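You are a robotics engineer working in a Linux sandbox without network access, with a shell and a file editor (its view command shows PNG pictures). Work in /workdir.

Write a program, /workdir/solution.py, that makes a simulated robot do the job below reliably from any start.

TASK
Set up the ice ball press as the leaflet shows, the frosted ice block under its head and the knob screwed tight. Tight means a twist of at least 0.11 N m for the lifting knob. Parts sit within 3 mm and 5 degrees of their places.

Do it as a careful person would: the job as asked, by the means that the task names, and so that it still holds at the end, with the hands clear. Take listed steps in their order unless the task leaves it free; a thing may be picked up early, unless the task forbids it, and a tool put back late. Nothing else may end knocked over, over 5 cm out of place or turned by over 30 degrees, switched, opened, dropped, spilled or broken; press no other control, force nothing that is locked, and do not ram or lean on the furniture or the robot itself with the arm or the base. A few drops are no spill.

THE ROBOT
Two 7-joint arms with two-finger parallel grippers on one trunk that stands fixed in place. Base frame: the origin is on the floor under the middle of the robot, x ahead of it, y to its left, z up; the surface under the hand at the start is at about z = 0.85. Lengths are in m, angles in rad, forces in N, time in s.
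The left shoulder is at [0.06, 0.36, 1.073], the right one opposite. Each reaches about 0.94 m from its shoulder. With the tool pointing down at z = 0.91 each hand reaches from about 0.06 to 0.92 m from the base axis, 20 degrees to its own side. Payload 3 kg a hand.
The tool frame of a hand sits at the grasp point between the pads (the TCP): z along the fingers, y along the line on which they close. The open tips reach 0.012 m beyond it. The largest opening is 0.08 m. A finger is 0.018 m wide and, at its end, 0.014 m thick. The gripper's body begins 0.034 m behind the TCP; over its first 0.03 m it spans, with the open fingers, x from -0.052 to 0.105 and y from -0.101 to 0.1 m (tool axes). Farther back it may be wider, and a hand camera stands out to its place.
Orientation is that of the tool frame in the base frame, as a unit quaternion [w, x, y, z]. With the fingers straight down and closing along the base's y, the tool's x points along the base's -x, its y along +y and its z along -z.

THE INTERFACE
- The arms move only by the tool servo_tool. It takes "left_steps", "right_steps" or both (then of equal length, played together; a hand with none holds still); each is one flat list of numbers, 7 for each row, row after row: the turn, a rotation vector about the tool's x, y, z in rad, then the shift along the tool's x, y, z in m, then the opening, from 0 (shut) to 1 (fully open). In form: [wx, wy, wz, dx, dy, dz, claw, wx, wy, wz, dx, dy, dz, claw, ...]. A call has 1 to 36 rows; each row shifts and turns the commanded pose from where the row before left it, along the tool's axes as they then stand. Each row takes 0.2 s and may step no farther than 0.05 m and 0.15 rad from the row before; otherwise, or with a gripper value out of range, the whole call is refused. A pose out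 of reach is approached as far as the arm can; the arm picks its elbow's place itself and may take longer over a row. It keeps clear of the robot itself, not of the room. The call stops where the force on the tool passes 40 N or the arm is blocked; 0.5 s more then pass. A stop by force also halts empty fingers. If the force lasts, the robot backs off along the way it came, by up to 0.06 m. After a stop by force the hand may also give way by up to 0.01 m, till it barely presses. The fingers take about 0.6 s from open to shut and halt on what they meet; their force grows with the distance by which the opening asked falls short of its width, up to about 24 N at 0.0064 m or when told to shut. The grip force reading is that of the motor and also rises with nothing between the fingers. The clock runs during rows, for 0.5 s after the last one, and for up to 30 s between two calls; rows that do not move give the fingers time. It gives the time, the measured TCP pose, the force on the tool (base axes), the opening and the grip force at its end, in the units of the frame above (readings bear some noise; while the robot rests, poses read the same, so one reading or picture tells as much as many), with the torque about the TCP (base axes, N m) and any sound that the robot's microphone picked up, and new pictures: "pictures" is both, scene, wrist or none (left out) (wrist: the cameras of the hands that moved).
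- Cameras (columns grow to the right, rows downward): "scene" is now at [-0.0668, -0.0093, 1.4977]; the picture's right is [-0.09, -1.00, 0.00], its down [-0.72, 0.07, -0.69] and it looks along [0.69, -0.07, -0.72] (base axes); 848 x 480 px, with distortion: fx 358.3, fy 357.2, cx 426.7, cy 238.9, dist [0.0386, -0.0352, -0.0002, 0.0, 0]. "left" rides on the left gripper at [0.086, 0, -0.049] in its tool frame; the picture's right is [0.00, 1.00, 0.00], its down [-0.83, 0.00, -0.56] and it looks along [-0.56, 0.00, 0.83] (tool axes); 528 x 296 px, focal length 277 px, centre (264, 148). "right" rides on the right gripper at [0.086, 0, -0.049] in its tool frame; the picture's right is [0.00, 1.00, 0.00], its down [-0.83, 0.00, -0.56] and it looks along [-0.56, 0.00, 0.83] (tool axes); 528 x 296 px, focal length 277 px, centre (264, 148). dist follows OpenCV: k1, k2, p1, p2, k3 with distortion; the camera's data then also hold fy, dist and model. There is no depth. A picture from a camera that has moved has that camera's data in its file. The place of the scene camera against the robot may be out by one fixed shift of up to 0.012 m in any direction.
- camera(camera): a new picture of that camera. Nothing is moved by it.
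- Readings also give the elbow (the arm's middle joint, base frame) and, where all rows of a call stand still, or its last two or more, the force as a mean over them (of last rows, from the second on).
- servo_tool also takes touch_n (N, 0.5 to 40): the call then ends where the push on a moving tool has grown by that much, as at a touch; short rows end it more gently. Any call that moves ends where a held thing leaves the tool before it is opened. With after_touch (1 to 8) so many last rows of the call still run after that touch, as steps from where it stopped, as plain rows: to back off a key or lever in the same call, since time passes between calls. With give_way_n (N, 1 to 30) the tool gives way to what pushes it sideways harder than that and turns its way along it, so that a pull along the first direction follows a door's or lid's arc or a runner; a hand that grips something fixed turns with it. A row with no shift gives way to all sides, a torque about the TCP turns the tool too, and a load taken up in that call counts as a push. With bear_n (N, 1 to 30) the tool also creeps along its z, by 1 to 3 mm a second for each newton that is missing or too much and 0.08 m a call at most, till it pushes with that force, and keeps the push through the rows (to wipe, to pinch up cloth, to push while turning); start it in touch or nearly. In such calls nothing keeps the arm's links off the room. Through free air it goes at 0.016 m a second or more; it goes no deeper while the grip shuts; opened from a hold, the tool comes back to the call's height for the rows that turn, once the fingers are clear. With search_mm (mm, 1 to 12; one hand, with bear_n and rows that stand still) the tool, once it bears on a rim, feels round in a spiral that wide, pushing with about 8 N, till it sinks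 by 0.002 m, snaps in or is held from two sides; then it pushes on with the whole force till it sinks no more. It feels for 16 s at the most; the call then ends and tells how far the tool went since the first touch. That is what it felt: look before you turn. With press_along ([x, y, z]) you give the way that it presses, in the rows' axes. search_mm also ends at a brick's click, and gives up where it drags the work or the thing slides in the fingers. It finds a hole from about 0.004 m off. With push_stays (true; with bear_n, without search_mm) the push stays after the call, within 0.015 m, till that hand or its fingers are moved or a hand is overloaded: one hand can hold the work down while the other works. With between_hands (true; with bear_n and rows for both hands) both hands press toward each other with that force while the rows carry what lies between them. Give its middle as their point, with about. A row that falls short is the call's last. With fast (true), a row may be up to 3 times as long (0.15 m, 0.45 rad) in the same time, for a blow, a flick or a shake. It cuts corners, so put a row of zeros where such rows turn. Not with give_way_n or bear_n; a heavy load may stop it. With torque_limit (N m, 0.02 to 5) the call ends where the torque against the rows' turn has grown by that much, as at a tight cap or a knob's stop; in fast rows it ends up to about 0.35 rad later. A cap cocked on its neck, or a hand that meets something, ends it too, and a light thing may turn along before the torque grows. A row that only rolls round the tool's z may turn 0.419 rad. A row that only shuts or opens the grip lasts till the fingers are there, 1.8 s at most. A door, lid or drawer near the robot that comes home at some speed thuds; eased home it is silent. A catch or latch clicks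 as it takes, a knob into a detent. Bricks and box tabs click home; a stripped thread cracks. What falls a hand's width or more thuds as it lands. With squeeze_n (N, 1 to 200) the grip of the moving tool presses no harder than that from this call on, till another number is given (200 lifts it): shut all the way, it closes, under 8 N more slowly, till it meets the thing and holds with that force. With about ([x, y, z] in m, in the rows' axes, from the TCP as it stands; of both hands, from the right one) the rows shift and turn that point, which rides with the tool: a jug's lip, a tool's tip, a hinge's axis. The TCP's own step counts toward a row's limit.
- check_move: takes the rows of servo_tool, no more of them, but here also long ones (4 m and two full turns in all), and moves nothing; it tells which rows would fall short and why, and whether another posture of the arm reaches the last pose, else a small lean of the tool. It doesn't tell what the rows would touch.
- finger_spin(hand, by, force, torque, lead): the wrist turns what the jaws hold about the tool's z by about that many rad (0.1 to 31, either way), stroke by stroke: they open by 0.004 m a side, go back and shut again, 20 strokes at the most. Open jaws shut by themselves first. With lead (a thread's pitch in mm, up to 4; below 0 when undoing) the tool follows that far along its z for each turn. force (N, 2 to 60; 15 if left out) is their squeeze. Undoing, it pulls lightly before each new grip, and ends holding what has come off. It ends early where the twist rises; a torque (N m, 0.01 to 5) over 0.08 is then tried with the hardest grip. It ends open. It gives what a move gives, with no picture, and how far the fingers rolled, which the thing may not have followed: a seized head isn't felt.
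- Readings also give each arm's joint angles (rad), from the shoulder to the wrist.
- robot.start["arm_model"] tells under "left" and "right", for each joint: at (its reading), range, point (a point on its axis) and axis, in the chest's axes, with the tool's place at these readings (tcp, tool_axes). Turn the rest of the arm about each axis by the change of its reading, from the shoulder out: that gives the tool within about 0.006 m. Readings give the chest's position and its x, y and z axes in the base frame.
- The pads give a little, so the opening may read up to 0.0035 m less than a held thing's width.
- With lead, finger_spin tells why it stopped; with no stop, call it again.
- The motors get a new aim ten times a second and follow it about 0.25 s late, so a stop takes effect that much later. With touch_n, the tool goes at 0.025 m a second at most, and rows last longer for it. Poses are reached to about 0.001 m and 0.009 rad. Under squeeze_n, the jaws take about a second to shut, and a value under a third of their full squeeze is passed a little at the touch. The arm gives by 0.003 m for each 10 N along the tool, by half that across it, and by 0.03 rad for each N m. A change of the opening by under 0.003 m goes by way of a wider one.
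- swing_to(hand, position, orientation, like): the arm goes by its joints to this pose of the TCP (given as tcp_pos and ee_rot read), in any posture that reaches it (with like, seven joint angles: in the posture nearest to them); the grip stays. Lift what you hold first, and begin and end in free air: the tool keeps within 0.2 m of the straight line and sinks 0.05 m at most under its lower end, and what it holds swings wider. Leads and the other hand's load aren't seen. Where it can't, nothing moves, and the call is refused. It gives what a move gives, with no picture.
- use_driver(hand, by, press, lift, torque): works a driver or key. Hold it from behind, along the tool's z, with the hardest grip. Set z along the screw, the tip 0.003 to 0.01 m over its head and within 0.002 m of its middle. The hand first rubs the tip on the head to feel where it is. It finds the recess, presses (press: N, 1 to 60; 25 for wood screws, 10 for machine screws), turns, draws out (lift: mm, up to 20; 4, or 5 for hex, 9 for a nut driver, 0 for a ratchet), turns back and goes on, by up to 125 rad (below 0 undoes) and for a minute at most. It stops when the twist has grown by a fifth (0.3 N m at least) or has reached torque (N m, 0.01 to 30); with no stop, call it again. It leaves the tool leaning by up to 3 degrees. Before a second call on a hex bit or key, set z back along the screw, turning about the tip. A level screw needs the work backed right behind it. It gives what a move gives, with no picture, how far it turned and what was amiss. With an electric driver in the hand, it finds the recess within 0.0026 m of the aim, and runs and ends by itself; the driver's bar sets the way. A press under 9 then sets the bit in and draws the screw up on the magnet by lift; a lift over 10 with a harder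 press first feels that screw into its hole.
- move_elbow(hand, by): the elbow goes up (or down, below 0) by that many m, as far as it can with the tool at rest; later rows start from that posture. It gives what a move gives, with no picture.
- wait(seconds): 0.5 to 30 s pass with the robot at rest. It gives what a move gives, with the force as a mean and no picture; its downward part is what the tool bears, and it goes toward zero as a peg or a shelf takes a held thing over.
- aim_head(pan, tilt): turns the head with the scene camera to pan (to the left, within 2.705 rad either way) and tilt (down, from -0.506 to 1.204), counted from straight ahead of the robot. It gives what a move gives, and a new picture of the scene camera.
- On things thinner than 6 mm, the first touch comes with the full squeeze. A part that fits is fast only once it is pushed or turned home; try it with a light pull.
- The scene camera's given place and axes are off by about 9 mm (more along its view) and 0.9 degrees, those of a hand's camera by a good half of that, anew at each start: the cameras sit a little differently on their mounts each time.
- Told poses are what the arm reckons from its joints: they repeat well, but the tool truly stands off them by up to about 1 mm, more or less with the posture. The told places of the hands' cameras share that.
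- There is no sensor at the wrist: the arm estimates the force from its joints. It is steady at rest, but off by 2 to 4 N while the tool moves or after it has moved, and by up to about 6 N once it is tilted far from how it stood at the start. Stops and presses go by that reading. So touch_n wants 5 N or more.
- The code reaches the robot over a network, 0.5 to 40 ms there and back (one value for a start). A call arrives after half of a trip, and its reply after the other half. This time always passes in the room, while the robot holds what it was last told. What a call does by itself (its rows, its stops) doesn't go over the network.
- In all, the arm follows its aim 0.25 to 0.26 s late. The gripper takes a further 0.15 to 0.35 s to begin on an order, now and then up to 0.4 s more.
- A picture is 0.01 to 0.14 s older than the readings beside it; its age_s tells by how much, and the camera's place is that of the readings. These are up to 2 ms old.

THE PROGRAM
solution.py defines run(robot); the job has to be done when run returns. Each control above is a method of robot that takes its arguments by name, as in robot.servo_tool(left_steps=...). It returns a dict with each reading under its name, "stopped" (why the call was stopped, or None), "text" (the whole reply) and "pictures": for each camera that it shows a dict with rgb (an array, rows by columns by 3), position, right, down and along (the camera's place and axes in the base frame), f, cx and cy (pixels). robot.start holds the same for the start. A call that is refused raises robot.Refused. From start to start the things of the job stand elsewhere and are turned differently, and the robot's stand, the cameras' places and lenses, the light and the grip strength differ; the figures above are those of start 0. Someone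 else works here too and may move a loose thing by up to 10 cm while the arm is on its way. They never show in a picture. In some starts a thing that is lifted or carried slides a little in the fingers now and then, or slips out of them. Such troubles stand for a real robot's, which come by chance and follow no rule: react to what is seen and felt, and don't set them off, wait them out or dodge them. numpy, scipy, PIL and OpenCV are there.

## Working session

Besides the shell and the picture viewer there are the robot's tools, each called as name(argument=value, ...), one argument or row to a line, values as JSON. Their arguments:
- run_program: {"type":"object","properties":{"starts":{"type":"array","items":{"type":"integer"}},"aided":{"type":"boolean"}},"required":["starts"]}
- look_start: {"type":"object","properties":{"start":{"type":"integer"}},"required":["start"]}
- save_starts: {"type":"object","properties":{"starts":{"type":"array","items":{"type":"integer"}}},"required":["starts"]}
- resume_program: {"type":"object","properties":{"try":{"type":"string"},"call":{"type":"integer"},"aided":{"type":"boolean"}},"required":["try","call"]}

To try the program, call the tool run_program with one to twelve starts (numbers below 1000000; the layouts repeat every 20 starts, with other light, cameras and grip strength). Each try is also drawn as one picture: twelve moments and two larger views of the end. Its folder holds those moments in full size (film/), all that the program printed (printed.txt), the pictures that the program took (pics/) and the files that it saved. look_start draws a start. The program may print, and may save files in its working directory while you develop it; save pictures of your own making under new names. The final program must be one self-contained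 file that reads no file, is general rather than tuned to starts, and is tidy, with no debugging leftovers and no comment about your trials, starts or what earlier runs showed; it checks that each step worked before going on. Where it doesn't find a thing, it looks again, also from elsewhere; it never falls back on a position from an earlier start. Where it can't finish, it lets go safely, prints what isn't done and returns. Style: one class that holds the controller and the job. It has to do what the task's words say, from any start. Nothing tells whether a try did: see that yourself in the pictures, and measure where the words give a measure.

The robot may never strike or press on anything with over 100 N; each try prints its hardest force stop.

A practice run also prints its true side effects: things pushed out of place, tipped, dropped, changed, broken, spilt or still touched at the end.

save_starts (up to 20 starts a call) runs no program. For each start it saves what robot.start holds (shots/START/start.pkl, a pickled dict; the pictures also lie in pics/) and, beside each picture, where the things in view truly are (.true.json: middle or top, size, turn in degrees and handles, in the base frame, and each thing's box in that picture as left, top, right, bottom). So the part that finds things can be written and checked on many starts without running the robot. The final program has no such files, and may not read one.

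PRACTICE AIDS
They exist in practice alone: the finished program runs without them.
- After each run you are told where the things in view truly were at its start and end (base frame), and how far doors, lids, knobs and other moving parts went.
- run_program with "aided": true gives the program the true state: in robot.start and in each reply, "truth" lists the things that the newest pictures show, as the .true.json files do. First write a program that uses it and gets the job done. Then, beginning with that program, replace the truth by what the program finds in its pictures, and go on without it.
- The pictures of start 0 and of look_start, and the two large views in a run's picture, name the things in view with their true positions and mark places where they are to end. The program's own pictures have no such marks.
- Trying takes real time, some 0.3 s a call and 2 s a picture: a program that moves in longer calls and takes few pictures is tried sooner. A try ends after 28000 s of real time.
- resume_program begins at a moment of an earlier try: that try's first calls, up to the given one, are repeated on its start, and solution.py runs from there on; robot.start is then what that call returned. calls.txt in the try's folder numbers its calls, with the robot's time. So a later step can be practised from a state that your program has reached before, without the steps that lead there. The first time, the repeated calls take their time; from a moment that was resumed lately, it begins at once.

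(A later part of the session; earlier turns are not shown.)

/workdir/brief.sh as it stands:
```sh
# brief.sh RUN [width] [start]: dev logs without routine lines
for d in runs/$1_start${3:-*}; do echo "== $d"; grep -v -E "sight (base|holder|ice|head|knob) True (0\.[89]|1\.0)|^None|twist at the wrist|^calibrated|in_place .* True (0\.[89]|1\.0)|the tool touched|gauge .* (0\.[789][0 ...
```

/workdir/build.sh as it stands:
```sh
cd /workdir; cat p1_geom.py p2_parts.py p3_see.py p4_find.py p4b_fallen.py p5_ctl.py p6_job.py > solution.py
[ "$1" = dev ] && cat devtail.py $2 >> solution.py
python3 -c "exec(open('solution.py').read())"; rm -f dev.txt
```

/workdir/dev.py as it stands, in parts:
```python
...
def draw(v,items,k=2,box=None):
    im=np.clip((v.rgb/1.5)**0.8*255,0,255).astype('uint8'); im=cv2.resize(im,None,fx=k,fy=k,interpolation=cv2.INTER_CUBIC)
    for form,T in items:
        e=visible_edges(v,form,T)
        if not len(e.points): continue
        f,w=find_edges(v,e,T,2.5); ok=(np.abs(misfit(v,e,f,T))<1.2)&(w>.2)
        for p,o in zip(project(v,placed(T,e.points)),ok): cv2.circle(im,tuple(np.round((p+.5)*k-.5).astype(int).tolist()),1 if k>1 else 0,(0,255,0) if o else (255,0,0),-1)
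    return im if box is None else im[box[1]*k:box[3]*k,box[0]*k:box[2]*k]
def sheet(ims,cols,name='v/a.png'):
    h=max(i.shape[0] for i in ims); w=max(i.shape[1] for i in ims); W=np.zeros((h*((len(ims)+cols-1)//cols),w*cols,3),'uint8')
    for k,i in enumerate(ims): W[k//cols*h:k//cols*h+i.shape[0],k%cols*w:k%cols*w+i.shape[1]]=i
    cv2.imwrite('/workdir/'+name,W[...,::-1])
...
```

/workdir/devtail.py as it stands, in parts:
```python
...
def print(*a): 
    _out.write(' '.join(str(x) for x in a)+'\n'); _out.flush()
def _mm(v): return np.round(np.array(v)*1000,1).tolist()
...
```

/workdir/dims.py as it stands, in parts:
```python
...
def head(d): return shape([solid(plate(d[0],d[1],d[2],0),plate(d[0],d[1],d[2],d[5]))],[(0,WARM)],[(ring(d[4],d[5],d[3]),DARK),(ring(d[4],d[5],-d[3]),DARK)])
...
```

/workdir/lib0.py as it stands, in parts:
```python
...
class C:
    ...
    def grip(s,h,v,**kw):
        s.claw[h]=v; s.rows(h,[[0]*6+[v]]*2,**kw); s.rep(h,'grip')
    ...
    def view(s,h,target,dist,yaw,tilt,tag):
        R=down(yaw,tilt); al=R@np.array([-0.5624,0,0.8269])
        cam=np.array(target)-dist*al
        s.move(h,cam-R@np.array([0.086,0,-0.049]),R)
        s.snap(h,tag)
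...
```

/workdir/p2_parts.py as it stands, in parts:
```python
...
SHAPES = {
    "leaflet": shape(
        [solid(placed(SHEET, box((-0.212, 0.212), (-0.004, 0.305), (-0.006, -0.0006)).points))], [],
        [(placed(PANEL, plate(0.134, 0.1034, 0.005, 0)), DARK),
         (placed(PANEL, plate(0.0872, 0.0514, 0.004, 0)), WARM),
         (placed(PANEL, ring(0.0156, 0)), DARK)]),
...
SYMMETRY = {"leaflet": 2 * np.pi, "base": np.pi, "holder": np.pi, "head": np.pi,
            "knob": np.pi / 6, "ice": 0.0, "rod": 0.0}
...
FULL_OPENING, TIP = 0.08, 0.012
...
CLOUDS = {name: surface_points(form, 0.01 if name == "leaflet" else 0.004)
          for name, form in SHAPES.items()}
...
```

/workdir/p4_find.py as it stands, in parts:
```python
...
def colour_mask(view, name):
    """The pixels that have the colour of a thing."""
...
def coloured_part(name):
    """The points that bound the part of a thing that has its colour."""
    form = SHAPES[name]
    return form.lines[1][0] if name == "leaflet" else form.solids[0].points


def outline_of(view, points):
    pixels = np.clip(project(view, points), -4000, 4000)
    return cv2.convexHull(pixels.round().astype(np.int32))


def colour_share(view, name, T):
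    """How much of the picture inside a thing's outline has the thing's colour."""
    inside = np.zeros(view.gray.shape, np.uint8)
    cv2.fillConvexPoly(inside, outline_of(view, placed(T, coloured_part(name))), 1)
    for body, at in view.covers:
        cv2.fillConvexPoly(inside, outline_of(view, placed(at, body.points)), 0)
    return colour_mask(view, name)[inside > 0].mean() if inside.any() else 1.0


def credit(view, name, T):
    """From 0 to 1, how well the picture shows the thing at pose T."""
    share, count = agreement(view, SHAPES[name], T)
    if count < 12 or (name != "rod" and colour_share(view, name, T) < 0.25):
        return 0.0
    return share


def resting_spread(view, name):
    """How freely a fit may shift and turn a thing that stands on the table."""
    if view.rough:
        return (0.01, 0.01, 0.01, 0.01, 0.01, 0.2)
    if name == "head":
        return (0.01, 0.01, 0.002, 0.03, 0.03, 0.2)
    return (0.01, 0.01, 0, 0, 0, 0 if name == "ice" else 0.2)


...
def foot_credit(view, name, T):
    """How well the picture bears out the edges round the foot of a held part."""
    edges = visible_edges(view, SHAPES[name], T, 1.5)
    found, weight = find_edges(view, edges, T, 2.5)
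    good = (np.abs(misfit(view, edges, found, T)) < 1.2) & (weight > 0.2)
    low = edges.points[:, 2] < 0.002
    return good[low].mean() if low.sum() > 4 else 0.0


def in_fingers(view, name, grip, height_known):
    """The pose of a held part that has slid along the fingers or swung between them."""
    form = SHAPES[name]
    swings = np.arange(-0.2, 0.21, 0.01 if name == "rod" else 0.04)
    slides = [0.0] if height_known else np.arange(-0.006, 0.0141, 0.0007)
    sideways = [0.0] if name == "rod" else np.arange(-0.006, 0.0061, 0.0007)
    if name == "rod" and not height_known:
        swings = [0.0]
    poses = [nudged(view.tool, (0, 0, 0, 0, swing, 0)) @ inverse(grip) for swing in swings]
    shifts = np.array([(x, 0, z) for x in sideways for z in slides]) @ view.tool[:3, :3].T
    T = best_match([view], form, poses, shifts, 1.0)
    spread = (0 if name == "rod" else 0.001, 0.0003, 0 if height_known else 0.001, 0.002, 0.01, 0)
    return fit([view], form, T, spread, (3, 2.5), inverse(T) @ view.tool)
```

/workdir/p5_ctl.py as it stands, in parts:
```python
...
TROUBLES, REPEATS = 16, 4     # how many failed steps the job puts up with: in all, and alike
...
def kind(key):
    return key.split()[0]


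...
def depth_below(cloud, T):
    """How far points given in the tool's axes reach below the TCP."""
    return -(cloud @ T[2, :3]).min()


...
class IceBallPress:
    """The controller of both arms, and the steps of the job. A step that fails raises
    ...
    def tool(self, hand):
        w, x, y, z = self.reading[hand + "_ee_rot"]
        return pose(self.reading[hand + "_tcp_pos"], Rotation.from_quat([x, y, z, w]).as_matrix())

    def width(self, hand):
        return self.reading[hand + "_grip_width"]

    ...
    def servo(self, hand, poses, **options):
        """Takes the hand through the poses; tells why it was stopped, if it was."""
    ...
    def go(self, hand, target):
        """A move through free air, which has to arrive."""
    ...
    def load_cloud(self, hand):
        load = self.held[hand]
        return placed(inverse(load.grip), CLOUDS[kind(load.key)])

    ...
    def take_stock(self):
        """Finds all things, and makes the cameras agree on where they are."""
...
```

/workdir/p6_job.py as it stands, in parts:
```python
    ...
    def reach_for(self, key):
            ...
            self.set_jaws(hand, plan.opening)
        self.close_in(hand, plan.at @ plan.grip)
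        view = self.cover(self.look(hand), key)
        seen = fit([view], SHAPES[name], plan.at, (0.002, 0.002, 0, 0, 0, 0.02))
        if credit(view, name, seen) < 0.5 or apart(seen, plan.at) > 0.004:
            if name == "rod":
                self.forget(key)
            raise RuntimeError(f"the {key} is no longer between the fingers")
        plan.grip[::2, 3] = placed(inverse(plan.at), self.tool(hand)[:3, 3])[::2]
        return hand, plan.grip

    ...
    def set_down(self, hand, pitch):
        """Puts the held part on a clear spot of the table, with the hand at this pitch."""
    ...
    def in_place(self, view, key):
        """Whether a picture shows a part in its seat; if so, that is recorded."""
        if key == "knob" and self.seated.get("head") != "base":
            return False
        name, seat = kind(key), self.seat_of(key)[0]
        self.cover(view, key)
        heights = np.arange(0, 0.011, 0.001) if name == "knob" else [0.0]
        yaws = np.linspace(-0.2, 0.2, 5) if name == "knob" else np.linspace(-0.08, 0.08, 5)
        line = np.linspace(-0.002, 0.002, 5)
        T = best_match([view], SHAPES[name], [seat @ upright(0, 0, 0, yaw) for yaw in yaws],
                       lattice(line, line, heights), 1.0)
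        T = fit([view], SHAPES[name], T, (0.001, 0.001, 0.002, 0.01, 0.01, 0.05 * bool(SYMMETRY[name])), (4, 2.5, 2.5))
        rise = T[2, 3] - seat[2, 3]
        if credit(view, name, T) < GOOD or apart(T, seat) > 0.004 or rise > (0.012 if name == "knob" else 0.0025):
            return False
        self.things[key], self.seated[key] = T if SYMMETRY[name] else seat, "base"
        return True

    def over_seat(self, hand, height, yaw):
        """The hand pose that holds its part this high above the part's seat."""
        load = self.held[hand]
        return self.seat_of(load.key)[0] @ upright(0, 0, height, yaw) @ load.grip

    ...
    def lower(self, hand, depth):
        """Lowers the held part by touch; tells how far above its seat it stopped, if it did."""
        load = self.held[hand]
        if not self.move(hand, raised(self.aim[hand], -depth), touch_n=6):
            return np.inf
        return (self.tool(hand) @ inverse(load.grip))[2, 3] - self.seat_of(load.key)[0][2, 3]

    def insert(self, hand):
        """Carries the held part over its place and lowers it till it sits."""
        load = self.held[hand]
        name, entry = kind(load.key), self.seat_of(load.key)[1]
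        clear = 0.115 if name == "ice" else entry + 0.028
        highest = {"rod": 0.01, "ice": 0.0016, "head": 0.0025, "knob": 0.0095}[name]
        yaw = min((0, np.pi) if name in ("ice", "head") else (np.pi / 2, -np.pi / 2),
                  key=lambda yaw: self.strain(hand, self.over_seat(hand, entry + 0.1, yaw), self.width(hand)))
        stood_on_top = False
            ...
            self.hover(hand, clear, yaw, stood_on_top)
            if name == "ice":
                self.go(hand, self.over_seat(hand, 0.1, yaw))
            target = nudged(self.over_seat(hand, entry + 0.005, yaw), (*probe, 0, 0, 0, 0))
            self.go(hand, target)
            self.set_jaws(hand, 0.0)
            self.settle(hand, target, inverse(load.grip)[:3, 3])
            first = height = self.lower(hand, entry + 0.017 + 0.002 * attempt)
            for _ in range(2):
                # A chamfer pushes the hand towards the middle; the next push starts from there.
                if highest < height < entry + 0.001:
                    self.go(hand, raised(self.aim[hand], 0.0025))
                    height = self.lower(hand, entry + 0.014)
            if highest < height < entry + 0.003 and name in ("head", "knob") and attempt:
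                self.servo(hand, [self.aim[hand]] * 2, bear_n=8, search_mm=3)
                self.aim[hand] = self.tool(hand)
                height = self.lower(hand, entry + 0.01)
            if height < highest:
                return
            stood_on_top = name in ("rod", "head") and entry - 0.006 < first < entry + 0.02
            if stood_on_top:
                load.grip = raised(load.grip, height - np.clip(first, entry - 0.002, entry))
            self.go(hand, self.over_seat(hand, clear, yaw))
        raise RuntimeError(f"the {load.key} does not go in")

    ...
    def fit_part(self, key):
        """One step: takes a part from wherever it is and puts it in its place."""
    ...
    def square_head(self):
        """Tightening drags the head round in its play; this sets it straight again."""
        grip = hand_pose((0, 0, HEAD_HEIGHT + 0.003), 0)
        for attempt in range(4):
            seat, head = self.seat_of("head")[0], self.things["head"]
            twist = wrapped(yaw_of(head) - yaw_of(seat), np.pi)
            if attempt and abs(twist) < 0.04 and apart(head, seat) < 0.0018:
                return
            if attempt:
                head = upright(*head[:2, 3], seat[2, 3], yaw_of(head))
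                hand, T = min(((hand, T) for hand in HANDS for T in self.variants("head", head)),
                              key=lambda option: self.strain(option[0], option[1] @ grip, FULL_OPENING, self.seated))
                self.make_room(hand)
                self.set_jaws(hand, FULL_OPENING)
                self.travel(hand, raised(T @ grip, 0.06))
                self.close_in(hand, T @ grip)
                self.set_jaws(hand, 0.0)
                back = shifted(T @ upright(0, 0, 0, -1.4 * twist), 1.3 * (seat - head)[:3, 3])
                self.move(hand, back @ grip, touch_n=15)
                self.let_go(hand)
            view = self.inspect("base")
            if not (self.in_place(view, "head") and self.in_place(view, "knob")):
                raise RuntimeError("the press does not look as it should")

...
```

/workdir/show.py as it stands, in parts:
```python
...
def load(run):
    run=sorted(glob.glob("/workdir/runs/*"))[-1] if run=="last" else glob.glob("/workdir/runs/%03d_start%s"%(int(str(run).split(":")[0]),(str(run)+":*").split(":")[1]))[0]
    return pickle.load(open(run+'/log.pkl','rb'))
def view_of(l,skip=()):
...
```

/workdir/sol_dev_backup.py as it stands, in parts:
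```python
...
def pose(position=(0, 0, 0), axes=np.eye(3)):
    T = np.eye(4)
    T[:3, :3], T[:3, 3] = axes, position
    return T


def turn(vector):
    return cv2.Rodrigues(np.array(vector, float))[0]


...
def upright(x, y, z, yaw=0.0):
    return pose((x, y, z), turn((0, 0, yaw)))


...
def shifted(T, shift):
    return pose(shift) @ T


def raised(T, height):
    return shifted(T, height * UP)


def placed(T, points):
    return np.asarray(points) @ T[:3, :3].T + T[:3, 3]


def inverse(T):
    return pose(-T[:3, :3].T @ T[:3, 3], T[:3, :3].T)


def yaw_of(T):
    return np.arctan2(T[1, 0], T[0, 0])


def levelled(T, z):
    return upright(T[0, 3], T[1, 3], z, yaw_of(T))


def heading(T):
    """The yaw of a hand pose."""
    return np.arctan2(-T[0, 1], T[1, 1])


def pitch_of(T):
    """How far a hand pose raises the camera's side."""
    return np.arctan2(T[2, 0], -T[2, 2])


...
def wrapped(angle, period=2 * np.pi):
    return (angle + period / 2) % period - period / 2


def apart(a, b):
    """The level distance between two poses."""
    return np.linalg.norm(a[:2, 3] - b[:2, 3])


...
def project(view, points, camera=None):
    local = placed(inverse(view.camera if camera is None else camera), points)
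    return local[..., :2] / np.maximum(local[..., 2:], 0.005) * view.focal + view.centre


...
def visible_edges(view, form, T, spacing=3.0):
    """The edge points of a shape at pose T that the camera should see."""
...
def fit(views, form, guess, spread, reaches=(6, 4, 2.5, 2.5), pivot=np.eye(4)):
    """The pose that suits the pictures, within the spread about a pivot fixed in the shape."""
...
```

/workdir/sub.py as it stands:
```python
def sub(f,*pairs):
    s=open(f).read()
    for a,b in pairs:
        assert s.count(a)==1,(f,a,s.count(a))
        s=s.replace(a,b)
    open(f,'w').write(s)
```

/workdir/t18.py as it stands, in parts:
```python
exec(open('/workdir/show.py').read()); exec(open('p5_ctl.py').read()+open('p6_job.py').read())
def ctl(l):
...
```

```bash
cd /workdir && python3 - <<'E'
from sub import sub
sub('p4_find.py',
('''    inside = np.zeros(view.gray.shape, np.uint8)
    cv2.fillConvexPoly(inside, outline_of(view, placed(T, coloured_part(name))), 1)
    for body, at in view.covers:
        cv2.fillConvexPoly(inside, outline_of(view, placed(at, body.points)), 0)
    return colour_mask(view, name)[inside > 0].mean() if inside.any() else 1.0
''','''    def depth(points):
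        return np.linalg.norm(points.mean(0) - view.camera[:3, 3])

    own = placed(T, coloured_part(name))
    inside = cv2.fillConvexPoly(np.zeros(view.gray.shape, np.uint8), outline_of(view, own), 1)
    whole = inside.sum()
    for body, at in view.covers:
        if depth(placed(at, body.points)) < depth(own):
            cv2.fillConvexPoly(inside, outline_of(view, placed(at, body.points)), 0)
    return colour_mask(view, name)[inside > 0].mean() if inside.sum() > 0.1 * whole else 1.0
'''),
('''    slides = [0.0] if height_known else np.arange(-0.006, 0.0141, 0.0007)
''','''    farthest = CLOUDS[name][:, 2].max() - grip[2, 3] + TIP
    slides = [0.0] if height_known else np.arange(-0.006, farthest, 0.0007)
'''))
sub('p6_job.py',
('''            for _ in range(2):
                # A chamfer pushes the hand towards the middle; the next push starts from there.
                if highest < height < entry + 0.001:
                    self.go(hand, raised(self.aim[hand], 0.0025))
                    height = self.lower(hand, entry + 0.014)
            if highest < height < entry + 0.003 and name in ("head", "knob") and attempt:
                self.servo(hand, [self.aim[hand]] * 2, bear_n=8, search_mm=3)
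                self.aim[hand] = self.tool(hand)
                height = self.lower(hand, entry + 0.01)
            if height < highest:
                return
''','''            if highest < height < entry + 0.002 and name in ("rod", "head"):
                self.wiggle(hand)
                height = self.lower(hand, entry + 0.014)
            if highest < height < entry + 0.004 and (name == "knob" or name == "head" and attempt):
                self.servo(hand, [self.aim[hand]] * 2, bear_n=8, search_mm=3)
                self.aim[hand] = raised(self.tool(hand), 0.0)
                height = self.lower(hand, entry + 0.01)
            if height < highest or (name == "knob" and height < first - 0.0025 < entry + 0.002):
                return
'''),
('''raised(self.tool(hand), 0.0)''','''self.tool(hand)'''),
('''    def insert(self, hand):''','''    def wiggle(self, hand):
        """Works a part that has caught on a chamfer a little way in, and eases off again."""
        start = self.aim[hand]
        angles = np.linspace(0.8, 4 * np.pi, 16)
        radii = 0.0012 * np.sin(angles / 4)
        shifts = np.c_[radii * np.cos(angles), radii * np.sin(angles), -np.minimum(0.0007 * angles, 0.005)]
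        self.servo(hand, [shifted(start, shift) for shift in shifts] + [raised(start, -0.002)])

    def insert(self, hand):'''))
E
cat > t22.py <<'E'
exec(open('show.py').read().split("if __name__")[0])
for d in sorted(glob.glob('runs/02[3-7]*')+glob.glob('runs/01[469]*')):
    try: L=pickle.load(open(d+'/log.pkl','rb'))
    except: continue
    for i,l in enumerate(L):
        if 'gauge rod' in l['tag'] and l['truth']:
            k=l['held'][0]; v=view_of(l,[k]); g=l['held'][1]; name='rod'
            stayed=fit([v],SHAPES[name],v.tool@inverse(g),(0, 0.0003, 0, 0.002, 0.01, 0),(3,2.5),g)
            slid=in_fingers(v,name,g,False)
            t=min([t for t in l['truth'] if 'guide' in t['name']],key=lambda t:np.linalg.norm(v.tool[:3,3]-t['centre']))
            e=lambda T:((placed(T,(0,0,.055))-t['centre'])@v.tool[:3,:3]*1000).round(1)
            m=[foot_credit(v,name,T)+credit(v,name,T) for T in (stayed,slid)]
            T=slid if m[1]>max(m[0]+.25,1.3) else stayed
            if abs(e(T)[2])>2 or abs(e(stayed)[2])>2 or max(m)<1.5: print(d[5:],i,np.round(m,2),e(stayed),e(slid),T is slid)
            else: print('.',end='')
E
python3 t22.py
```

```text
....014_start7 13 [0.95 1.98] [ 0.3 -0.6  0.4] [-0.1 -0.5  2.6] True
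014_start9 13 [0.91 0.91] [-0.9  0.8 -0.6] [-1.   0.8  0.1] False
014_start9 17 [0.92 0.91] [-0.3 -0.1 -0. ] [-0.4 -0.1  1.1] False
014_start9 18 [0.86 0.9 ] [-0.8  0.9 -2.3] [-1.2  0.9 -7.7] False
016_start7 13 [0.99 0.75] [-0.4 -0.9 -0.3] [-0.1 -1.  27.1] False
016_start7 14 [0.95 0.98] [-0.6 -0.6  0.6] [-1.3 -0.6  4.1] False
016_start9 13 [0.85 0.83] [-0.9  0.2 -0.6] [-0.7  0.2 -1.6] False
016_start9 17 [0.78 0.74] [-0.1 -0.  -0.5] [ 0.3 -0.  -2.4] False
016_start9 18 [0.81 0.74] [-0.  -0.3 -1.3] [ 0.2 -0.4 -2.6] False
.......023_start7 17 [1. 1.] [-1.1 -0.8  0.8] [-1.7 -0.8  3.6] False
...025_start11 24 [1.23 1.71] [-0.7 -0.5  0.4] [-0.9 -0.5  2.4] True
025_start11 25 [2.   1.99] [-0.4 -0.1  2.2] [-0.8 -0.1  3.7] False
.025_start11 27 [1.98 1.98] [-0.1 -0.3  2.2] [-0.3 -0.3  3.1] False
..025_start11 30 [1.99 1.98] [-0.6 -0.5  2.6] [-0.7 -0.5  3.4] False
.......027_start20 20 [0.95 0.96] [-0.1  0.6  1. ] [-0.4  0.6  2.6] False
027_start21 14 [1. 1.] [-1.1 -0.5  0.8] [-1.7 -0.5  3.8] False
027_start21 18 [0.92 0.96] [  0.4   0.2 -22.9] [0.9 0.2 4.9] False
027_start21 19 [0.9  0.95] [  0.1  -0.4 -23.7] [ 1.1 -0.5  3.5] False
027_start21 20 [0.96 0.97] [ -0.4   0.1 -23.7] [0.1 0.1 4.4] False
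027_start21 21 [0.92 0.93] [ -0.2   0.1 -22.9] [0.8 0.1 5.4] False
027_start21 22 [0.95 1.72] [ 2.  -0.4  0.4] [ 2.1 -0.4 -5.3] True
....
```

```bash
cd /workdir && cat > t23.py <<'E'
exec(open('show.py').read().split("if __name__")[0])
ims=[]
for run,i in (('27:21',14),('27:21',18),('27:21',20),('27:20',20),('14:9',13),('16:7',13),('23:7',17),('27:23',14)):
    l=load(run)[i]; k=l['held'][0]; v=view_of(l,[k]); T=v.tool@inverse(l['held'][1])
    e=visible_edges(v,SHAPES['rod'],T,1.5); print(run,i,(e.points[:,2]<.002).sum(),foot_credit(v,'rod',T))
    im=draw(v,[],4).copy()
    for z,c in ((0,(0,255,0)),(-.023,(255,0,0))):
        p=project(v,placed(T,(0,0,z))); cv2.circle(im,(int(p[0]*4+60),int(p[1]*4)),3,c,-1)
    ims.append(im[40*4:200*4,220*4:310*4])
sheet(ims,4)
E
python3 t23.py
```

```text
27:21 14 4 0.0
27:21 18 4 0.0
27:21 20 5 0.4
27:20 20 4 0.0
14:9 13 4 0.0
16:7 13 5 1.0
23:7 17 4 0.0Traceback (most recent call last):
  File "/workdir/t23.py", line 4, in <module>
    l=load(run)[i]; k=l['held'][0]; v=view_of(l,[k]); T=v.tool@inverse(l['held'][1])
                      ~~~~~~~~~^^^
TypeError: 'NoneType' object is not subscriptable
```

View /workdir/v/a.png

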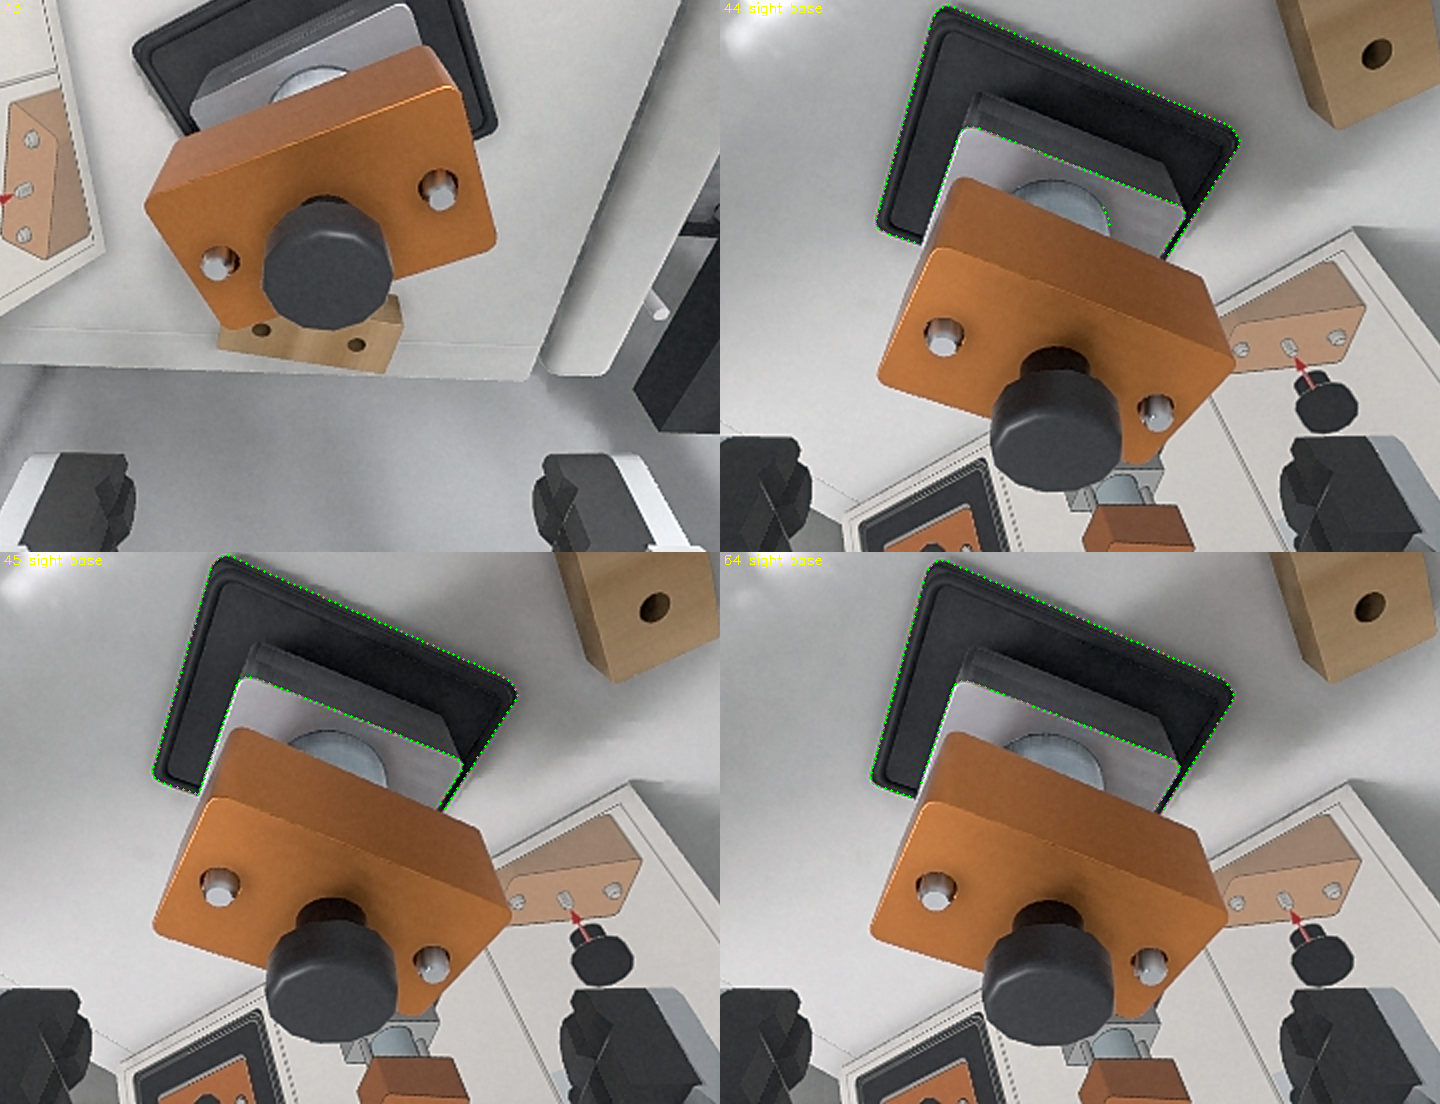

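```bash
cd /workdir && sed -i "s/,('27:23',14))/,('27:21',21))/; s/sheet(ims,4)/sheet([cv2.resize(i,None,fx=.55,fy=.55,interpolation=cv2.INTER_AREA) for i in ims],8)/" t23.py && python3 t23.py >/dev/null
```

```text
(no output)
```

View /workdir/v/a.png

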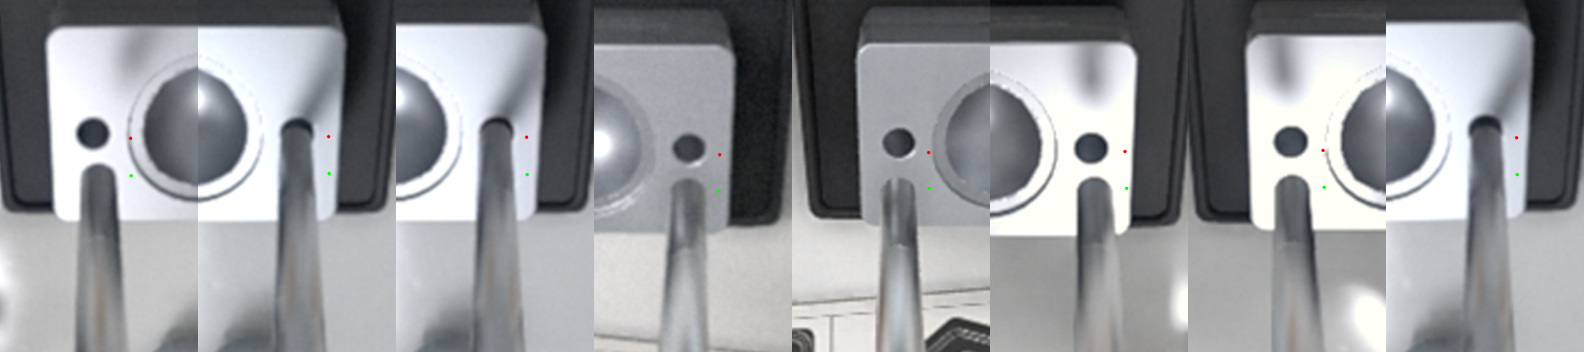

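```bash
cd /workdir && sed -i 's/if low.sum() > 4 else/if low.sum() > 2 else/' p4_find.py && python3 t22.py; sh build.sh dev; tail -n +31 runs/027_start21/dev.txt | grep -v -E "sight (base|holder|ice|head|knob) True (0\.[89]|1\.0)" | tail -n 16 | cut -c1-170
```

```text
.......014_start9 18 [1.11 1.4 ] [-0.8  0.9 -2.3] [-1.2  0.9 -7.7] True
..016_start9 13 [1.35 1.33] [-0.9  0.2 -0.6] [-0.7  0.2 -1.6] False
.............025_start11 24 [1.23 1.71] [-0.7 -0.5  0.4] [-0.9 -0.5  2.4] True
025_start11 25 [2.   1.99] [-0.4 -0.1  2.2] [-0.8 -0.1  3.7] False
.025_start11 27 [1.98 1.98] [-0.1 -0.3  2.2] [-0.3 -0.3  3.1] False
..025_start11 30 [1.99 1.98] [-0.6 -0.5  2.6] [-0.7 -0.5  3.4] False
.........027_start21 18 [0.92 0.96] [  0.4   0.2 -22.9] [0.9 0.2 4.9] False
027_start21 19 [0.9  0.95] [  0.1  -0.4 -23.7] [ 1.1 -0.5  3.5] False
027_start21 20 [0.96 0.97] [ -0.4   0.1 -23.7] [0.1 0.1 4.4] False
027_start21 21 [0.92 0.93] [ -0.2   0.1 -22.9] [0.8 0.1 5.4] False
027_start21 22 [0.95 1.72] [ 2.  -0.4  0.4] [ 2.1 -0.4 -5.3] True
....#44 in_place rod 2 True 0.85
#44 in_place ice True 0.87
#44 in_place head False 0.00
#45 r sight leaflet True 1.00 err [2.8, 0.8, -0.3] -0.2 tilt 0.0/0
#48 examine head guess [632.4, -70.4, 871.7] -> err [0.7, -0.3, 0.1] -0.6 tilt 0.4/0 truth [([0.632, -0.072, 0.876], 0)]
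#51 r gauge head 0.76 err [1.4, 0.9, -0.1] -0.4 tilt 0.3/0 true in tool [1.6, -0.6, 7.0] tilt 0
head height 0.3
#52 in_place head True 0.99
#55 r gauge knob 1.00 err [1.1, 0.0, -0.5] 12.7 tilt 0.1/0 true in tool [-0.2, 1.2, 9.6] tilt 0
knob height 7.7
  [371 finger_spin t=647.9] ['stopped: the twist at the wrist rose to the torque asked for']
#56 in_place head True 0.84
#56 in_place knob True 0.95
#57 in_place head True 0.99
#57 in_place knob True 1.00
The press is set up and the knob is tight.
```

run_program(
  starts=[24,25,26,27],
  aided=true,
)

```text
start 24: the program ran to its end; ended at 503 s after 263 calls; force stops 0; side effects: none; picture: runs/028_start24/film.png
truly, at the start (base frame, m): ice press base middle [0.55, -0.07, 0.878], turned -90.0 degrees; guide rod middle [0.53, 0.136, 0.913], turned -72.0 degrees; guide rod middle [0.587, 0.155, 0.913], turned -72.0 degrees; frosted ice block middle [0.538, 0.046, 0.872], turned -92.0 degrees; press head middle [0.421, -0.09, 0.876], turned 27.0 degrees; lifting knob middle [0.456, 0.072, 0.865], turned 15.0 degrees; rod holder middle [0.559, 0.146, 0.865], turned -72.0 degrees; leaflet middle [0.799, -0.07, 0.983], turned -90.0 degrees; mug middle [0.448, -0.5, 0.957], turned -120.0 degrees; kettle lid middle [0.709, -0.565, 1.125], turned to -0.0 degrees (shut 0.0, open 82.0)
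truly, at the end (base frame, m): ice press base middle [0.55, -0.07, 0.878], turned -90.0 degrees; guide rod middle [0.55, -0.106, 0.937], turned -56.0 degrees; guide rod middle [0.55, -0.034, 0.937], turned -57.0 degrees; frosted ice block middle [0.55, -0.07, 0.925], turned -102.0 degrees; press head middle [0.549, -0.07, 0.97], turned 91.0 degrees; lifting knob middle [0.549, -0.07, 1.001], turned 16.0 degrees; mug middle [0.448, -0.5, 0.957], turned -120.0 degrees; rod holder middle [0.559, 0.146, 0.865], turned -72.0 degrees; kettle switch middle [0.611, -0.617, 0.948], turned to 0.0 degrees (shut 0.0, open 14.0)
truly, parts that move: kettle lid turns from 0 (shut) to 82 (open) degrees: -0 at the start, -0 to -0 on the way, -0 at the end; kettle switch turns from 0 (shut) to 14 (open) degrees: 0 at the start, 0 to 0 on the way, 0 at the end; under counter fridge door turns from 0 (shut) to 112 (open) degrees: 0 at the start, 0 to 0 on the way, 0 at the end

start 25: the program ran to its end; ended at 427 s after 201 calls; force stops 0; side effects: none; picture: runs/028_start25/film.png
truly, at the start (base frame, m): ice press base middle [0.464, 0.013, 0.878], turned 90.0 degrees; guide rod middle [0.482, 0.162, 0.913], turned -59.0 degrees; guide rod middle [0.533, 0.193, 0.913], turned -59.0 degrees; frosted ice block middle [0.606, -0.077, 0.872], turned -178.0 degrees; press head middle [0.559, -0.199, 0.876], turned -122.0 degrees; lifting knob middle [0.45, -0.196, 0.865], turned 138.0 degrees; kettle lid middle [0.709, -0.515, 1.125], turned to -0.0 degrees (shut 0.0, open 82.0); mug middle [0.448, -0.45, 0.957], turned -120.0 degrees; kettle middle [0.708, -0.543, 1.024], turned -90.0 degrees; kettle base middle [0.708, -0.512, 0.921], turned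 -90.0 degrees; kettle switch middle [0.612, -0.567, 0.948], turned to 0.0 degrees (shut 0.0, open 14.0); rod holder middle [0.507, 0.177, 0.865], turned -59.0 degrees; leaflet middle [0.778, 0.016, 0.983], turned -83.0 degrees
truly, at the end (base frame, m): ice press base middle [0.464, 0.013, 0.878], turned 90.0 degrees; guide rod middle [0.464, -0.023, 0.937], turned -38.0 degrees; guide rod middle [0.465, 0.049, 0.937], turned -49.0 degrees; frosted ice block middle [0.464, 0.012, 0.925], turned -102.0 degrees; press head middle [0.464, 0.013, 0.97], turned -92.0 degrees; lifting knob middle [0.464, 0.013, 1.001], turned 102.0 degrees; mug middle [0.448, -0.45, 0.957], turned -120.0 degrees; rod holder middle [0.507, 0.177, 0.865], turned -59.0 degrees; kettle switch middle [0.612, -0.567, 0.948], turned to 0.0 degrees (shut 0.0, open 14.0); kettle middle [0.708, -0.543, 1.024], turned -90.0 degrees
truly, parts that move: kettle lid turns from 0 (shut) to 82 (open) degrees: -0 at the start, -0 to -0 on the way, -0 at the end; kettle switch turns from 0 (shut) to 14 (open) degrees: 0 at the start, 0 to 0 on the way, 0 at the end

start 26: the program ran to its end; ended at 437 s after 197 calls; force stops 0; side effects: none; picture: runs/028_start26/film.png
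truly, at the start (base frame, m): ice press base middle [0.518, -0.084, 0.878], turned -22.0 degrees; guide rod middle [0.596, 0.158, 0.913], turned -87.0 degrees; guide rod middle [0.656, 0.162, 0.913], turned -87.0 degrees; frosted ice block middle [0.462, 0.12, 0.872], turned -97.0 degrees; press head middle [0.535, -0.265, 0.876], turned 152.0 degrees; lifting knob middle [0.569, 0.057, 0.865], turned -119.0 degrees; mug middle [0.448, -0.5, 0.957], turned -120.0 degrees; kettle lid middle [0.709, -0.565, 1.125], turned to -0.0 degrees (shut 0.0, open 82.0); rod holder middle [0.626, 0.16, 0.865], turned -87.0 degrees; kettle middle [0.708, -0.593, 1.024], turned -90.0 degrees; leaflet middle [0.768, -0.104, 0.983], turned -85.0 degrees; kettle switch middle [0.611, -0.617, 0.948], turned to 0.0 degrees (shut 0.0, open 14.0); kettle base middle [0.708, -0.562, 0.921], turned -90.0 degrees
truly, at the end (base frame, m): ice press base middle [0.518, -0.084, 0.878], turned -22.0 degrees; guide rod middle [0.551, -0.097, 0.937], turned 169.0 degrees; guide rod middle [0.484, -0.071, 0.937], turned 170.0 degrees; frosted ice block middle [0.516, -0.084, 0.925], turned -103.0 degrees; press head middle [0.517, -0.084, 0.97], turned 158.0 degrees; lifting knob middle [0.517, -0.084, 1.001], turned 113.0 degrees; mug middle [0.448, -0.5, 0.957], turned -120.0 degrees; rod holder middle [0.626, 0.16, 0.865], turned -87.0 degrees; kettle switch middle [0.611, -0.617, 0.948], turned to 0.0 degrees (shut 0.0, open 14.0)
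truly, parts that move: kettle lid turns from 0 (shut) to 82 (open) degrees: -0 at the start, -0 to -0 on the way, -0 at the end; kettle switch turns from 0 (shut) to 14 (open) degrees: 0 at the start, 0 to 0 on the way, 0 at the end

start 27: the program ran to its end; ended at 521 s after 247 calls; force stops 0; side effects: none; picture: runs/028_start27/film.png
truly, at the start (base frame, m): ice press base middle [0.514, 0.076, 0.878], turned 148.0 degrees; guide rod middle [0.478, 0.246, 0.913], turned -96.0 degrees; guide rod middle [0.538, 0.239, 0.913], turned -96.0 degrees; frosted ice block middle [0.402, 0.224, 0.872], turned 168.0 degrees; press head middle [0.512, -0.16, 0.876], turned -118.0 degrees; lifting knob middle [0.582, -0.059, 0.865], turned 142.0 degrees; kettle lid middle [0.659, -0.465, 1.125], turned to -0.0 degrees (shut 0.0, open 82.0); rod holder middle [0.508, 0.243, 0.865], turned -96.0 degrees; kettle middle [0.658, -0.493, 1.024], turned -90.0 degrees; mug middle [0.398, -0.4, 0.957], turned -120.0 degrees; kettle base middle [0.658, -0.462, 0.921], turned -90.0 degrees; kettle switch middle [0.562, -0.517, 0.948], turned to 0.0 degrees (shut 0.0, open 14.0); leaflet middle [0.749, 0.03, 0.983], turned -90.0 degrees
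truly, at the end (base frame, m): ice press base middle [0.514, 0.076, 0.878], turned 148.0 degrees; guide rod middle [0.482, 0.095, 0.937], turned 159.0 degrees; guide rod middle [0.544, 0.057, 0.937], turned 158.0 degrees; frosted ice block middle [0.514, 0.076, 0.925], turned 156.0 degrees; press head middle [0.512, 0.075, 0.97], turned -32.0 degrees; lifting knob middle [0.512, 0.075, 1.001], turned -137.0 degrees; mug middle [0.398, -0.4, 0.957], turned -120.0 degrees; rod holder middle [0.508, 0.243, 0.865], turned -96.0 degrees; kettle switch middle [0.562, -0.517, 0.948], turned to 0.0 degrees (shut 0.0, open 14.0); kettle middle [0.658, -0.493, 1.024], turned -90.0 degrees; kettle base middle [0.658, -0.462, 0.921], turned -90.0 degrees; mug middle [0.438, -0.7, 0.957], turned -70.0 degrees
truly, parts that move: kettle lid turns from 0 (shut) to 82 (open) degrees: -0 at the start, -0 to -0 on the way, -0 at the end; kettle switch turns from 0 (shut) to 14 (open) degrees: 0 at the start, 0 to 0 on the way, 0 at the end
```

```bash
cd /workdir; sh brief.sh 028 150 '*' 30 | grep -v -E "leaflet|in_place rod . True|height -?0\.[0-9]$|knob height [78]"
```

```text
== runs/028_start24
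ice height 6.6
ice height 1.0
#25 in_place ice True 0.78
  [151 servo_tool t=195.7] ['stopped in row 8 (right hand): the held thing left the tool; the commanded pose is now the measured one']
Trouble: the head slipped out of the fingers
#28 in_place head False 0.00
#32 examine head guess [428.7, -97.4, 872.5] -> err [0.8, 0.4, 1.3] 0.5 tilt 0.9/0 truth [([0.424, -0.098, 0.876], 0)]
The press is set up and the knob is tight.
== runs/028_start25
#18 l gauge rod 2 0.66 err [0.3, -0.2, 0.1] 0.0 tilt 0.6/0 true in tool [0.4, 0.2, 39.2] tilt 0
#27 r gauge head 0.61 err [0.3, 0.9, -0.6] -0.2 tilt 0.4/0 true in tool [0.4, 0.2, 7.1] tilt 0
The press is set up and the knob is tight.
== runs/028_start26
The press is set up and the knob is tight.
== runs/028_start27
rod 1 height 21.8
ice height 1.2
  [135 servo_tool t=194.3] ['stopped in row 8 (right hand): the held thing left the tool; the commanded pose is now the measured one']
Trouble: the head slipped out of the fingers
#27 in_place head False 0.00
#31 examine head guess [503.4, -154.4, 872.3] -> err [0.9, 0.8, 0.4] 0.4 tilt 0.8/0 truth [([0.498, -0.156, 0.876], 0)]
The press is set up and the knob is tight.
```

```bash
cd /workdir && grep -E "gauge ice|ice height" runs/02[78]*/dev.txt | cut -c6-150; cat > t24.py <<'E'
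exec(open('show.py').read().split("if __name__")[0])
for d in sorted(glob.glob('runs/02[78]*')):
    L=pickle.load(open(d+'/log.pkl','rb')); out=[]
    for l in L[-3:]:
        th=l['things']; tr={t['name']:t for t in l['truth']}
        if 'knob' not in th or not l['fits'] or l['fits'][0][0]!='base': continue
        v=view_of(l,['head']); b=l['fits'][0][1]
        T=fit([v],SHAPES['head'],th['head'],(.002,.002,.002,.01,.01,.05),(6,4,2.5,2.5))
        out.append((((T-b)[:2,3]*1000).round(1).tolist(),round(float(np.degrees(wrapped(yaw_of(T)-yaw_of(b),np.pi))),1),'true',((np.array(tr['press head']['centre'])-tr['ice press base']['centre'])[:2]*1000).round().tolist(),wrapped(tr['press head']['yaw']-tr['ice press base']['yaw'],180)))
    print(d[5:],out)
E
python3 t24.py
```

```text
027_start20/dev.txt:#24 l gauge ice 0.78 err [0.4, -0.3, 0.1] 0.0 tilt 0.2/0 true in tool [0.1, -0.3, 23.5] tilt 0
027_start20/dev.txt:ice height 0.6
027_start21/dev.txt:#33 r gauge ice 0.89 err [1.4, 0.7, -0.1] 0.0 tilt 0.3/1 true in tool [0.8, -0.4, 23.2] tilt 1
027_start21/dev.txt:ice height -0.3
027_start22/dev.txt:#26 l gauge ice 0.98 err [1.0, -0.4, 1.2] 0.0 tilt 0.2/0 true in tool [1.1, 0.5, 27.7] tilt 0
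027_start22/dev.txt:ice height 0.4
027_start23/dev.txt:#24 r gauge ice 0.84 err [0.8, 0.8, -0.1] 0.0 tilt 0.0/0 true in tool [1.2, 0.4, 23.3] tilt 0
027_start23/dev.txt:ice height -0.1
028_start24/dev.txt:#23 l gauge ice 0.96 err [0.6, -0.0, 1.2] 0.0 tilt 0.2/0 true in tool [0.1, -0.6, 24.5] tilt 0
028_start24/dev.txt:ice height 6.6
028_start24/dev.txt:#24 l gauge ice 0.90 err [0.1, -0.8, 0.4] 0.0 tilt 3.5/0 true in tool [0.2, -0.2, 30.0] tilt 0
028_start24/dev.txt:ice height 1.0
028_start25/dev.txt:#22 r gauge ice 0.95 err [0.1, 0.9, 0.1] 0.0 tilt 0.2/0 true in tool [-0.1, 0.0, 23.7] tilt 0
028_start25/dev.txt:ice height 0.0
028_start26/dev.txt:#24 l gauge ice 0.80 err [0.4, 0.3, 0.1] 0.0 tilt 0.1/0 true in tool [-0.2, -0.6, 24.3] tilt 0
028_start26/dev.txt:ice height -0.1
028_start27/dev.txt:#22 l gauge ice 0.90 err [-0.8, -0.5, 1.5] 0.0 tilt 0.2/0 true in tool [0.1, 0.8, 24.7] tilt 0
028_start27/dev.txt:ice height 1.2
027_start20 [([0.7, -0.6], -2.3, 'true', [0.0, 0.0], -2.0), ([-0.9, -0.2], 0.9, 'true', [-2.0, 0.0], 1.0)]
027_start21 [([1.3, -1.4], -1.7, 'true', [0.0, 0.0], -1.0)]
027_start22 [([2.0, 0.1], -3.6, 'true', [2.0, 0.0], -4.0), ([-0.7, -0.1], 1.4, 'true', [-1.0, 0.0], 1.0)]
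027_start23 [([0.7, -0.1], -1.4, 'true', [0.0, 0.0], -1.0)]
028_start24 [([0.3, 1.9], -1.9, 'true', [0.0, 1.0], -2.0), ([-0.5, 0.7], 0.5, 'true', [-1.0, 0.0], 1.0)]
028_start25 [([0.7, -0.3], -2.2, 'true', [0.0, 0.0], -2.0)]
028_start26 [([-0.3, 1.1], -0.2, 'true', [-1.0, 0.0], 0.0)]
028_start27 [([0.4, 0.4], -2.4, 'true', [0.0, 0.0], -3.0), ([-0.2, -0.4], 1.0, 'true', [-2.0, -1.0], 0.0)]
```

```bash
cd /workdir && cat > t24.py <<'E'
exec(open('show.py').read().split("if __name__")[0])
R=[]
for d in sorted(glob.glob('runs/02[378]*')):
    L=pickle.load(open(d+'/log.pkl','rb'))
    for l in L[-3:]:
        th=l['things']; tr={t['name']:t for t in l['truth']}
        if 'knob' not in th or not l['fits'] or l['fits'][0][0]!='base' or th['knob'][2,3]<.95: continue
        v=view_of(l,['head']); b=l['fits'][0][1]
        T=fit([v],SHAPES['head'],th['head'],(.002,.002,.002,.01,.01,.05),(6,4,2.5,2.5))
        P=fit([v],SHAPES['head'],levelled(T,b[2,3]+.094),(.002,.002,0,0,0,.05),(4,2.5,2.5))
        true=(np.array(tr['press head']['centre'])-tr['ice press base']['centre'])*(1,1,0)
        ax=turn((0,0,heading(v.tool)))
        e=lambda T:(((T-b)[:3,3]-true-(0,0,.094))@ax*1000)
        R.append(np.r_[e(T),e(P)[:2],((b[:3,3]-tr['ice press base']['centre'])@ax*1000)[:2],heading(v.tool)])
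R=np.array(R); print(R.round(1)); print(R.mean(0).round(2),R.std(0).round(2))
E
python3 t24.py
```

```text
[[ 0.9 -0.1 -1.   0.2 -0.2 -0.2 -0.  -1.2]
 [ 0.8  0.7  0.   0.8  0.5 -0.5  0.5  0.6]
 [ 0.8  0.8 -0.1  0.7  0.8  0.1 -1.1 -1.1]
 [ 0.6 -0.7 -0.5  0.3 -0.7 -1.   0.3  0.2]
 [ 1.  -0.5 -0.3  0.8 -0.4 -0.6  0.   0.2]
 [ 1.8  0.6 -0.9  1.   0.5 -0.2 -0.3 -1.2]
 [-0.   0.1 -0.5 -0.6  0.   1.2  0.4 -0.7]
 [ 0.3  0.1 -0.1  0.1  0.1  1.2  0.3 -0.7]
 [ 0.7  0.3 -0.5  0.3  0.2 -0.4 -0.8 -0.5]
 [ 0.7  0.7 -0.4  0.4  0.7  0.3 -0.2  0.4]
 [ 0.7  0.4  0.   0.8  0.5  0.2 -0.1  0.4]
 [ 0.7 -0.  -0.2  0.8 -0.1  0.2  0.1 -0.4]
 [ 1.3  0.2 -0.4  0.8  0.4 -0.8  0.2  0.8]
 [ 0.6  0.2 -0.1  0.6  0.1 -1.1  0.3  0.6]
 [ 1.8 -0.5 -0.6  1.5 -0.4 -0.9  0.3  0.6]]
[ 0.84  0.16 -0.39  0.56  0.15 -0.17 -0.   -0.13] [0.47 0.45 0.29 0.46 0.43 0.7  0.43 0.7 ]
```

```bash
cd /workdir && python3 - <<'E'
from sub import sub
sub('p6_job.py',
('''        self.things[key], self.seated[key] = T if SYMMETRY[name] else seat, "base"
''','''        if name == "head":
            T = fit([view], SHAPES[name], levelled(T, seat[2, 3]), (0.002, 0.002, 0, 0, 0, 0.05), (4, 2.5))
        self.things[key], self.seated[key] = T if SYMMETRY[name] else seat, "base"
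'''),
("apart(head, seat) < 0.0018","apart(head, seat) < 0.0015"),
('''                head = upright(*head[:2, 3], seat[2, 3], yaw_of(head))
''',''),
("-1.4 * twist), 1.3 * (seat - head)[:3, 3])","-1.25 * twist), (seat - head)[:3, 3])"),
)
E
cat > hook_ex.py <<'E'

# dev hook: drops parts again and again, to exercise the recovery
_rng=np.random.default_rng(int(__import__('time').time()*1000)%100000)
_plan=PLAN
TROUBLES=60; REPEATS=4
def _work(self):
    if not self.calibrated: self.take_stock()
    while _plan: self.fit_part(_plan[0])
def _insert(self,hand):
    key=_plan.pop(0); print('GOT',key,_state['n'])
    if not _plan or _plan[0]!=key:
        self.set_down(hand,0.); raise RuntimeError('next %d'%len(_plan))
    rod=kind(key)=='rod'; a=self.aim[hand]
    a=raised(a,self.table+_rng.uniform(.06,.09)+depth_below(self.load_cloud(hand),a)-a[2,3]); self.go(hand,a)
    b=self.over_seat(hand,.06,0); way=(b-a)[:3,3]*(1,1,0)
    a=shifted(a,way*_rng.uniform(0,.3))@pose(axes=turn((0,_rng.uniform(-.1,.1) if rod else _rng.choice([-.6,.6,1.1]),0))); self.go(hand,a)
    print('DROP',key,_mm(a[:3,3]),'pitch %.1f'%pitch_of(a)); self.opening[hand]=self.width(hand)+.006
    self.servo(hand,[shifted(a,way/np.linalg.norm(way)*.006*k) for k in range(1,5)]+[]) if rod else self.servo(hand,[a]*4)
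    self.held[hand]=None; self.last_seen[key]=self.tool(hand); raise RuntimeError('dropped %d'%len(_plan))
def _ch(self,hand): pass
IceBallPress.work=_work; IceBallPress.insert=_insert; IceBallPress.check_hold=_ch
E
sed "s/PLAN/['rod 1']*6/" hook_ex.py > h.py; sh build.sh dev h.py
```

```text
(no output)
```

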